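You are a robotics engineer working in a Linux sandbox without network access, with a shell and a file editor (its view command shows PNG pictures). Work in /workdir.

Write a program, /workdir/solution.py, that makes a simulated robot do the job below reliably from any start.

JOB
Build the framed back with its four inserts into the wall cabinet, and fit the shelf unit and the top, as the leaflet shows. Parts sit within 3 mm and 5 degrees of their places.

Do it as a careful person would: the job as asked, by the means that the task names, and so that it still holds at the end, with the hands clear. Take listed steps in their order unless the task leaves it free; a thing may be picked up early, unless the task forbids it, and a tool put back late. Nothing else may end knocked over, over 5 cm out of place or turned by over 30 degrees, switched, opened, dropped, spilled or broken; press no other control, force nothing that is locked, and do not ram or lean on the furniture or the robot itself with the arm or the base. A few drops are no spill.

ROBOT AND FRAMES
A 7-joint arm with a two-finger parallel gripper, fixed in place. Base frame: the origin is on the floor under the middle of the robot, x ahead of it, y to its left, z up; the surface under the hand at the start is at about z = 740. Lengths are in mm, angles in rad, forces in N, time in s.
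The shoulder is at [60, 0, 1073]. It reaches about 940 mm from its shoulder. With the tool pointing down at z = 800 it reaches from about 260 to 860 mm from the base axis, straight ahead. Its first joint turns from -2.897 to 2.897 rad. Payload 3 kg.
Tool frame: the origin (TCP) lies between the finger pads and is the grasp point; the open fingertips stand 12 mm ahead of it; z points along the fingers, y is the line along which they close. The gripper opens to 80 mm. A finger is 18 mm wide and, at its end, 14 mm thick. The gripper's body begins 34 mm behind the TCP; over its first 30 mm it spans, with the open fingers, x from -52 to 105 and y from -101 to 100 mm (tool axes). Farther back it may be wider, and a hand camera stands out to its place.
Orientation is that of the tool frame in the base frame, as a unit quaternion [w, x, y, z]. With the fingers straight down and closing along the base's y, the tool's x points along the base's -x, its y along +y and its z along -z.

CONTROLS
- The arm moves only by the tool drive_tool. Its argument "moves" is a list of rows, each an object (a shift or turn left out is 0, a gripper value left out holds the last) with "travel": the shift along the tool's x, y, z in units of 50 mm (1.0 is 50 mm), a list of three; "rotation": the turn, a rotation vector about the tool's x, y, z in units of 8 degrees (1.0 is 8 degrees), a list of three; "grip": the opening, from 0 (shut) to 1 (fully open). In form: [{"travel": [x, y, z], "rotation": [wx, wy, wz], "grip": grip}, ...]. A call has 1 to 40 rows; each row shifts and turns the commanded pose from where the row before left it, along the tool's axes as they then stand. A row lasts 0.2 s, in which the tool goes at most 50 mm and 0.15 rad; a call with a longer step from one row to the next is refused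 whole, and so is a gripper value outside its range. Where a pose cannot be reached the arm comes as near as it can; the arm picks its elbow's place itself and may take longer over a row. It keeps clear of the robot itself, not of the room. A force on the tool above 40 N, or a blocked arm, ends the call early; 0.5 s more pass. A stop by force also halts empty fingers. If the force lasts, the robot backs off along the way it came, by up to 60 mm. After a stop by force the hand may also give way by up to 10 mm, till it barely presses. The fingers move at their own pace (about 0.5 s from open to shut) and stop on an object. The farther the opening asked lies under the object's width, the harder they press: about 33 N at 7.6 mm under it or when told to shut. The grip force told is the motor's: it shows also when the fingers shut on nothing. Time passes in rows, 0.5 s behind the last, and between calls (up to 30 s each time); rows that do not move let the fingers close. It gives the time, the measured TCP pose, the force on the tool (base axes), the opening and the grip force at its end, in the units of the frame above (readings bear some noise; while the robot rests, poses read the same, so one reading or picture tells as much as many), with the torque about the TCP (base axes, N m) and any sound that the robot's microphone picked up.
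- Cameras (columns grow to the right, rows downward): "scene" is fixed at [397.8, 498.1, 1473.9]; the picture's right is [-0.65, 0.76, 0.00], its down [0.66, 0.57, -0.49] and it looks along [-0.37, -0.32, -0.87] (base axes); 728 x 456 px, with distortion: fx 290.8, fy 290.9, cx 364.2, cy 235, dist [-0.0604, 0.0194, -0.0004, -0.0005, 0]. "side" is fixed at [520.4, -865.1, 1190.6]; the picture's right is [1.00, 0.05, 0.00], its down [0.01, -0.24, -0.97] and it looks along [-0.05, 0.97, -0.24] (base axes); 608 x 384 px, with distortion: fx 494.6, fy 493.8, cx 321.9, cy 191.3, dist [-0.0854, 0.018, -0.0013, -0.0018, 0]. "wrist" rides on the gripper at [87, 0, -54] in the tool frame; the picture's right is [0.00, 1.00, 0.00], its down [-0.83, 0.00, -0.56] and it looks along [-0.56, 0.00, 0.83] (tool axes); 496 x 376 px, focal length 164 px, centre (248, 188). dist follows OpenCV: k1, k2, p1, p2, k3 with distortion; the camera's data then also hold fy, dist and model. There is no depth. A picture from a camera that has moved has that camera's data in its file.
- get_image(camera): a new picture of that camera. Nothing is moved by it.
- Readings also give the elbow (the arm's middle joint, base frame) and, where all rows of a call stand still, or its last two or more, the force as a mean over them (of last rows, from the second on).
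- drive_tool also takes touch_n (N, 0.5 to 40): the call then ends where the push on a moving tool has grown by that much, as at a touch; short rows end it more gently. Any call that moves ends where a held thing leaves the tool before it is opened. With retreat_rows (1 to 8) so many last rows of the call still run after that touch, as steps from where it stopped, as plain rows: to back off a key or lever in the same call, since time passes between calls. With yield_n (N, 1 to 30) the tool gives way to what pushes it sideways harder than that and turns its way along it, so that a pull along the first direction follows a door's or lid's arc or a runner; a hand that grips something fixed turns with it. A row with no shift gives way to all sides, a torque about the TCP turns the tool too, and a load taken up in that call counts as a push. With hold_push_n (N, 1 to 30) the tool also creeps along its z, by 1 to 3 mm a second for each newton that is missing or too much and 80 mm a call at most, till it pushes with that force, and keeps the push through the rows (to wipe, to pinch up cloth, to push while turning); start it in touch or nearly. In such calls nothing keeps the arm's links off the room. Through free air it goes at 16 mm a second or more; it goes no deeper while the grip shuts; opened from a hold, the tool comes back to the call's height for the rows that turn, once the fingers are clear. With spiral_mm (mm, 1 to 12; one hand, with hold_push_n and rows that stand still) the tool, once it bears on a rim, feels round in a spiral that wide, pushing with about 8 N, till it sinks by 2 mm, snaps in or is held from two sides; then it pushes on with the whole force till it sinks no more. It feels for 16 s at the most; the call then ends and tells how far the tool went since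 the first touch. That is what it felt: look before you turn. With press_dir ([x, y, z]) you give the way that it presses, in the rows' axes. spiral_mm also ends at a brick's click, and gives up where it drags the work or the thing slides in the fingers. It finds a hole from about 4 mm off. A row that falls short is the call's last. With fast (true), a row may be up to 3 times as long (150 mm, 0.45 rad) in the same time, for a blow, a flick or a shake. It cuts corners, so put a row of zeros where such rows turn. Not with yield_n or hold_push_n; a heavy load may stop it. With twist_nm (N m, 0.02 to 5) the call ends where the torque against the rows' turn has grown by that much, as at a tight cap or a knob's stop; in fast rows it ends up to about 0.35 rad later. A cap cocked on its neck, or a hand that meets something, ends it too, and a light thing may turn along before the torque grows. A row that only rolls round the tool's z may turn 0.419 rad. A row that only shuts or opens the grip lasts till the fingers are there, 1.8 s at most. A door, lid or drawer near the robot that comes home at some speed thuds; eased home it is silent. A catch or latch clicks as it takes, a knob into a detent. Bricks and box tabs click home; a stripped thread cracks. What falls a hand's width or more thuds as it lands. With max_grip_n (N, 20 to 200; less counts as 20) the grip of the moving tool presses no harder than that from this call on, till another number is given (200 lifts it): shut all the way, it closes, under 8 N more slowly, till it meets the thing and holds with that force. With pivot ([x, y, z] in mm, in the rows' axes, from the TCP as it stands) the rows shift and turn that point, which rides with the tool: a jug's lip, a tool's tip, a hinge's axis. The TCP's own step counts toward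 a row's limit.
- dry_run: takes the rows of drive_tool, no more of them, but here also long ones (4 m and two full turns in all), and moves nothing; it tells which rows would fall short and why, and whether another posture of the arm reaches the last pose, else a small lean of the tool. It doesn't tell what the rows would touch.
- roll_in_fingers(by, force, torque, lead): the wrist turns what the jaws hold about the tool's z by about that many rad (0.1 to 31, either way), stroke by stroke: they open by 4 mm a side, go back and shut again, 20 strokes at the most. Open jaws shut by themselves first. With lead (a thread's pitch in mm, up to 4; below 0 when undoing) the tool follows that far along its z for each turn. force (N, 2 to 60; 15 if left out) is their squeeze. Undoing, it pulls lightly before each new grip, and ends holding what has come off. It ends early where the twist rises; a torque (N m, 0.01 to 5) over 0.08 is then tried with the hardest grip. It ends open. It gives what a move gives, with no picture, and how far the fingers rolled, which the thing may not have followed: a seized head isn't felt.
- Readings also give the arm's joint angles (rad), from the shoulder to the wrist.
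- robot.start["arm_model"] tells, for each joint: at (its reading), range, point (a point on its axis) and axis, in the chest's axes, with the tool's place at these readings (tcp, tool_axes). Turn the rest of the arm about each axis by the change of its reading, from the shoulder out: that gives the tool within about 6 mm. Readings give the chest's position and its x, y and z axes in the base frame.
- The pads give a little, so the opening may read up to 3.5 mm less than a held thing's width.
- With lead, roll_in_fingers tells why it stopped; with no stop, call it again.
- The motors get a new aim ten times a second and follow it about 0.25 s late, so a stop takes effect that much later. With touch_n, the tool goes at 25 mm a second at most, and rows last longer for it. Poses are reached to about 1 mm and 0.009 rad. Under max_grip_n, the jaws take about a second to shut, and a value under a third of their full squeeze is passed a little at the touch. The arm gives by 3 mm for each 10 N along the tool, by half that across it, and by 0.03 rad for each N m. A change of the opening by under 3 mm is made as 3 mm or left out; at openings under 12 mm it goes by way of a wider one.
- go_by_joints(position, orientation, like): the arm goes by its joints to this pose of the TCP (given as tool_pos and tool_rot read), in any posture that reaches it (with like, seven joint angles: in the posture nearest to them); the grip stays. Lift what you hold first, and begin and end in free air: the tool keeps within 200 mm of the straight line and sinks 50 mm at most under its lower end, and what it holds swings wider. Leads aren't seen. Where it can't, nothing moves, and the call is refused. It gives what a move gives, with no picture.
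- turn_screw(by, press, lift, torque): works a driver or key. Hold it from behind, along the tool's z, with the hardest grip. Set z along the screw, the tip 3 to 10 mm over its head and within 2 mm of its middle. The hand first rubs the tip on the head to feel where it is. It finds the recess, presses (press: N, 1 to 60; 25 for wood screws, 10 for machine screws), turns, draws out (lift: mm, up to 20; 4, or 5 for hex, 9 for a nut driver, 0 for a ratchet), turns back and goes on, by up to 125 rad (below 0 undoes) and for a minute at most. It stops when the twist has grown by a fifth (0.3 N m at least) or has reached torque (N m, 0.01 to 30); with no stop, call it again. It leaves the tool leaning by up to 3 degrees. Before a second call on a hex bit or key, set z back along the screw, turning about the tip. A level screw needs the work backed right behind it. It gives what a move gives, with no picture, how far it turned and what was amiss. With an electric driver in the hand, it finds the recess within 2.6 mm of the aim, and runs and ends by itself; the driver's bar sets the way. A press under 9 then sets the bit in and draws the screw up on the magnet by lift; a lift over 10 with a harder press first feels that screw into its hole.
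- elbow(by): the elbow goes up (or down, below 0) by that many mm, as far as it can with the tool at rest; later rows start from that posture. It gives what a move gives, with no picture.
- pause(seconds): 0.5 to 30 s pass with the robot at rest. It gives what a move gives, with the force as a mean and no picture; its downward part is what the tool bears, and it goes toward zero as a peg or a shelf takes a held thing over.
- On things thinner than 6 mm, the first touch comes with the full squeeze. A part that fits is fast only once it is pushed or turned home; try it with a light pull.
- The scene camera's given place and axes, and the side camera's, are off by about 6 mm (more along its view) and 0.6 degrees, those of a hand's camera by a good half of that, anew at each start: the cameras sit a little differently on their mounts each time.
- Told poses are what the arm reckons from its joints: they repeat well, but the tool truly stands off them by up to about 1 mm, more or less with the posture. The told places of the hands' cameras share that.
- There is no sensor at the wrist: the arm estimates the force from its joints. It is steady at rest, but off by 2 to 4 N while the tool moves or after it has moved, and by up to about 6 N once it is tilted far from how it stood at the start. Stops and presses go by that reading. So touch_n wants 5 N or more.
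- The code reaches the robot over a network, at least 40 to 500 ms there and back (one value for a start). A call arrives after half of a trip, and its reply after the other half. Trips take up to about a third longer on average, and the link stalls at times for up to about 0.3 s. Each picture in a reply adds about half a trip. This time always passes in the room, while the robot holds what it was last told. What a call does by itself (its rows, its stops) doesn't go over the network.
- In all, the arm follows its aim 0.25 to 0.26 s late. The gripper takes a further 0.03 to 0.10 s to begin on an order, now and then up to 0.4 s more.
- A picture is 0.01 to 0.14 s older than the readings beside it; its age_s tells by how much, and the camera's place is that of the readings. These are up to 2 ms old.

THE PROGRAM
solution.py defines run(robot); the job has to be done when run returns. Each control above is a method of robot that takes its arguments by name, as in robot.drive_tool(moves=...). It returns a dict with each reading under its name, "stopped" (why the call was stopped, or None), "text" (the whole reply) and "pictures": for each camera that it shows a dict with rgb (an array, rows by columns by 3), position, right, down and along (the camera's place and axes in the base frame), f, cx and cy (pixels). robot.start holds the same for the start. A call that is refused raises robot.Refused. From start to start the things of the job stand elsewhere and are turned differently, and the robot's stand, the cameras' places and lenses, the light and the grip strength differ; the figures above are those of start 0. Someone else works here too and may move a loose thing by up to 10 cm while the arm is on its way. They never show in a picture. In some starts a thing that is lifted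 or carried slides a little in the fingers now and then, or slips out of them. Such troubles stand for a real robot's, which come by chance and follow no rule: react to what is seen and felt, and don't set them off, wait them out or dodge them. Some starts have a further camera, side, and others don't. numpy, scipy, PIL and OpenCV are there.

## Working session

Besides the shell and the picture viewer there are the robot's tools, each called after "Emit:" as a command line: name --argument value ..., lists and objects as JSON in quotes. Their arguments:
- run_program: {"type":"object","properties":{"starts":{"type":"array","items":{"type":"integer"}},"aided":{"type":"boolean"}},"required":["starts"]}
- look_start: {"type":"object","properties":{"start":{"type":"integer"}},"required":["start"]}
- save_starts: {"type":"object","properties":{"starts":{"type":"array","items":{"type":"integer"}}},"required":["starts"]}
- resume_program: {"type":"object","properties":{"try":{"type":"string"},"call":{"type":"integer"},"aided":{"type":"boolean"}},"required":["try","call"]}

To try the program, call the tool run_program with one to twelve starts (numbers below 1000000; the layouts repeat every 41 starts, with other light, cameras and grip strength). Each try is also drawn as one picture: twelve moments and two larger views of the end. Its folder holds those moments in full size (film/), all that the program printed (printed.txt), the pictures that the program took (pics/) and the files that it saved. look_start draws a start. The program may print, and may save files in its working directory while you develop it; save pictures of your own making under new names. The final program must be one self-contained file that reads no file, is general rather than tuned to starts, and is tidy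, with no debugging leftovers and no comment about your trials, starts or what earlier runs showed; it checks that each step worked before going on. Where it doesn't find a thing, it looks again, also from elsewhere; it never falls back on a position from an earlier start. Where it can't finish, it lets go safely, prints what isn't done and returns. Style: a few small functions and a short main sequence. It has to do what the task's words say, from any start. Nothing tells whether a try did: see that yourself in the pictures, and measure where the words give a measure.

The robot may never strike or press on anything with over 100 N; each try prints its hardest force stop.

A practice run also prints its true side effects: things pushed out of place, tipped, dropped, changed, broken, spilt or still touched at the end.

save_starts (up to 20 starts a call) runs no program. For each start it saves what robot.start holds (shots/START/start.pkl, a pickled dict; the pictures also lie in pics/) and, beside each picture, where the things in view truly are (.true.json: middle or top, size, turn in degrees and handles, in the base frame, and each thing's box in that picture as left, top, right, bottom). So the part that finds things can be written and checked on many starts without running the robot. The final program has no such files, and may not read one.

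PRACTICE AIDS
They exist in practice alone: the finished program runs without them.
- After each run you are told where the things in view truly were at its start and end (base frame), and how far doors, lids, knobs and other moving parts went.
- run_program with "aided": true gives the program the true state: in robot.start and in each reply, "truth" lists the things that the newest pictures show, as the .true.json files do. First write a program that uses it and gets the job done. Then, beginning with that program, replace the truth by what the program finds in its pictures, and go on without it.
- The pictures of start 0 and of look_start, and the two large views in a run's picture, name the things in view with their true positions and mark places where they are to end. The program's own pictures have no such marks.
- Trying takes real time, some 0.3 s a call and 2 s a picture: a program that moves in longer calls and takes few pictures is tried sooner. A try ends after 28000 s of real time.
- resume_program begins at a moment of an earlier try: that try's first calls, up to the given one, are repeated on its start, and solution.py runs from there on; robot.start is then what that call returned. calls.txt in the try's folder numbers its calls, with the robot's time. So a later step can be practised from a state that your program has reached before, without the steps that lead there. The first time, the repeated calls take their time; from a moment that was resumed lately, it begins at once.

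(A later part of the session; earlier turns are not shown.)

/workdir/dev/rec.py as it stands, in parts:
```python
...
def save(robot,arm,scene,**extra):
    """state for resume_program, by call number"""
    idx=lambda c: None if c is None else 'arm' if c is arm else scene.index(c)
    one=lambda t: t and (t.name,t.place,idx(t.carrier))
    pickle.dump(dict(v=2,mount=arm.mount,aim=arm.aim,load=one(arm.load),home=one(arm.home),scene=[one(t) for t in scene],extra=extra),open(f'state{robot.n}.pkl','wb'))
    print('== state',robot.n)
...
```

View /workdir/tmp/b.png

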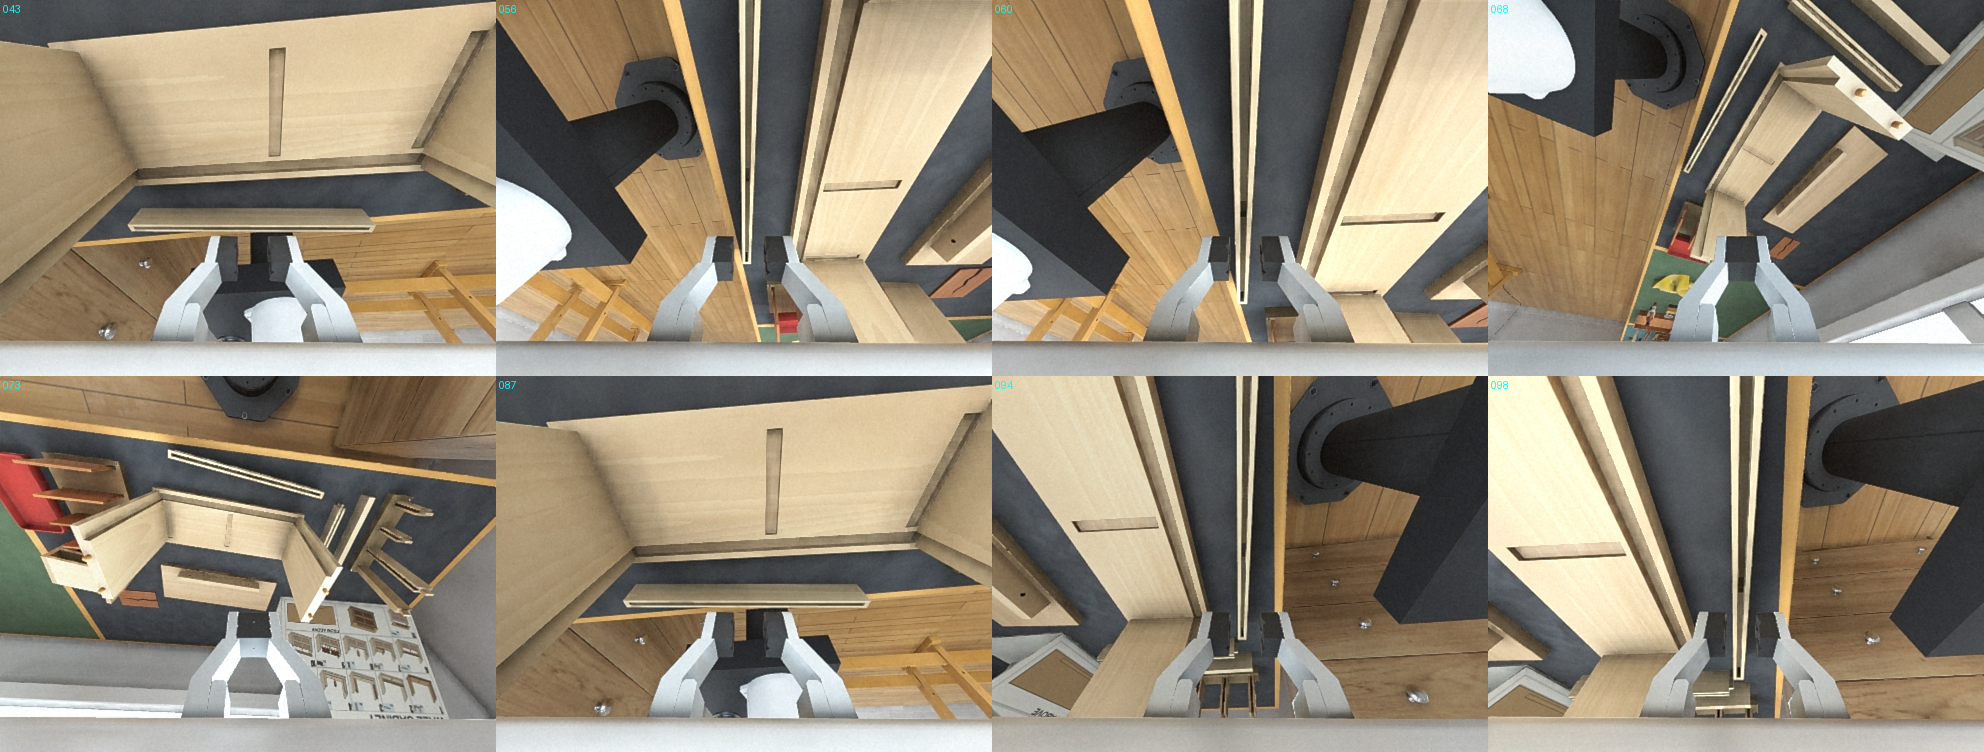

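```bash
cd /workdir; python - <<'E'
from PIL import Image, ImageDraw
import glob,os
fs=sorted(glob.glob('/workdir/runs/058_start550/pics/*_wrist.png'))
i=[os.path.basename(f)[:3] for f in fs].index('650')
W=Image.new('RGB',(496*4,376*2))
for k,f in enumerate(fs[i-3:i+5]):
    im=Image.open(f).convert('RGB'); ImageDraw.Draw(im).text((3,3),os.path.basename(f),fill='cyan'); W.paste(im,(496*(k%4),376*(k//4)))
W.save('/workdir/tmp/b.png')
W=Image.new('RGB',(496*4,376*3))
for k,d in enumerate(sorted(glob.glob('/workdir/runs/058*'))):
    im=Image.open(sorted(glob.glob(d+'/pics/*_wrist.png'))[-1]).convert('RGB'); ImageDraw.Draw(im).text((3,3),os.path.basename(d),fill='cyan'); W.paste(im,(496*(k%4),376*(k//4)))
W.save('/workdir/tmp/c.png')
E
cmp solution.py runs/058_start450/solution.py && echo "final file = tested file"
```

```text
final file = tested file
```

View /workdir/tmp/b.png

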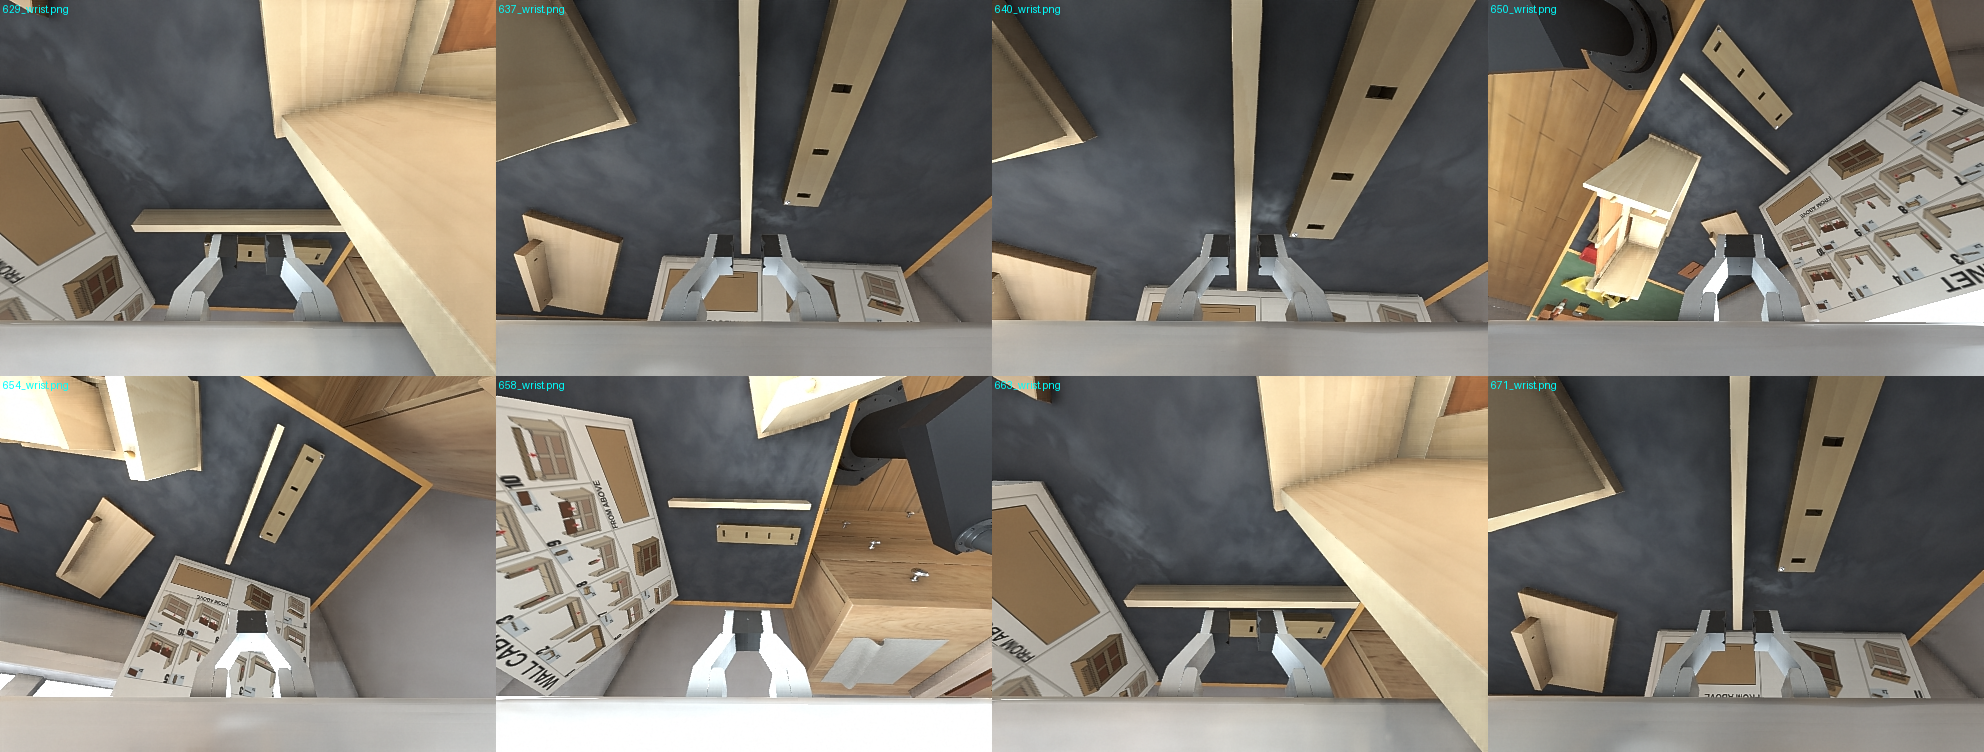

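View /workdir/tmp/c.png

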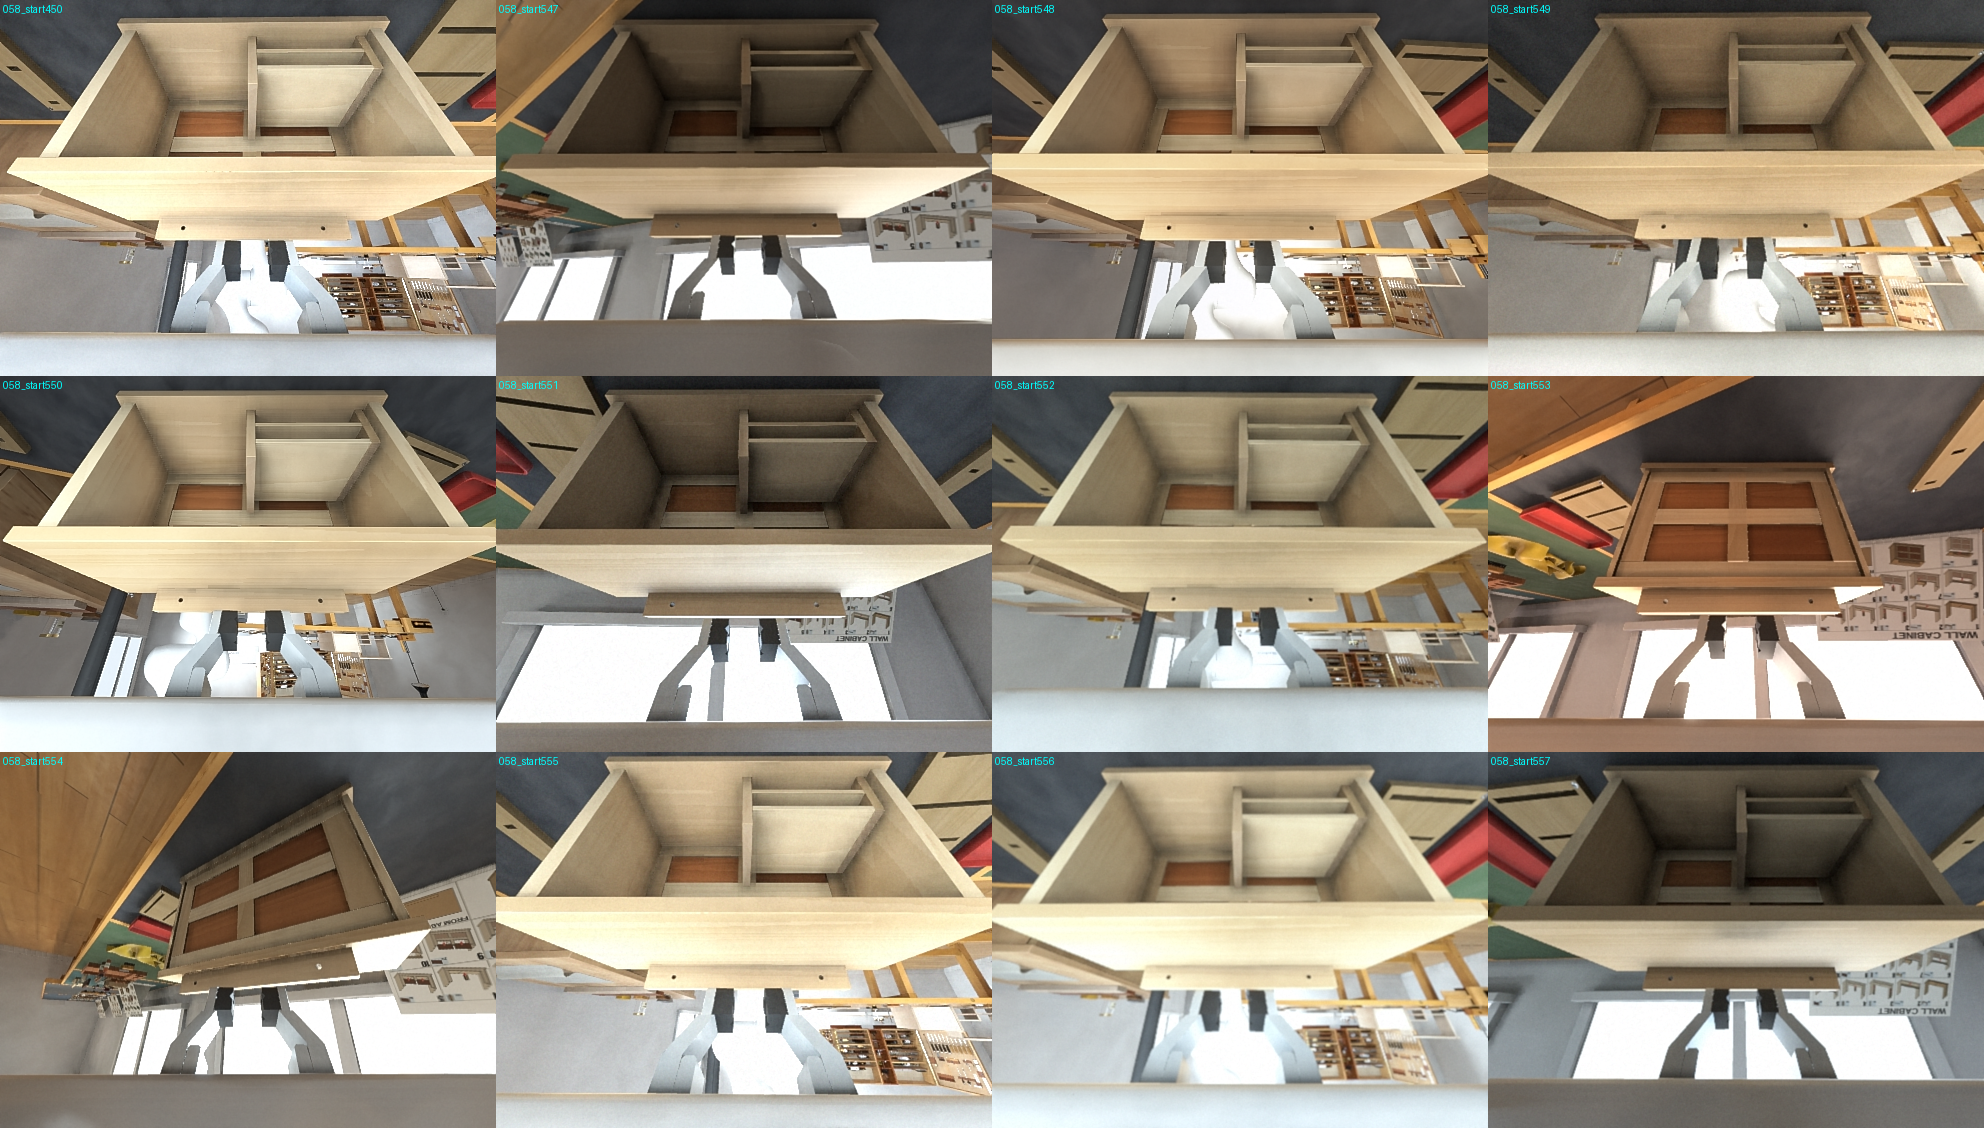

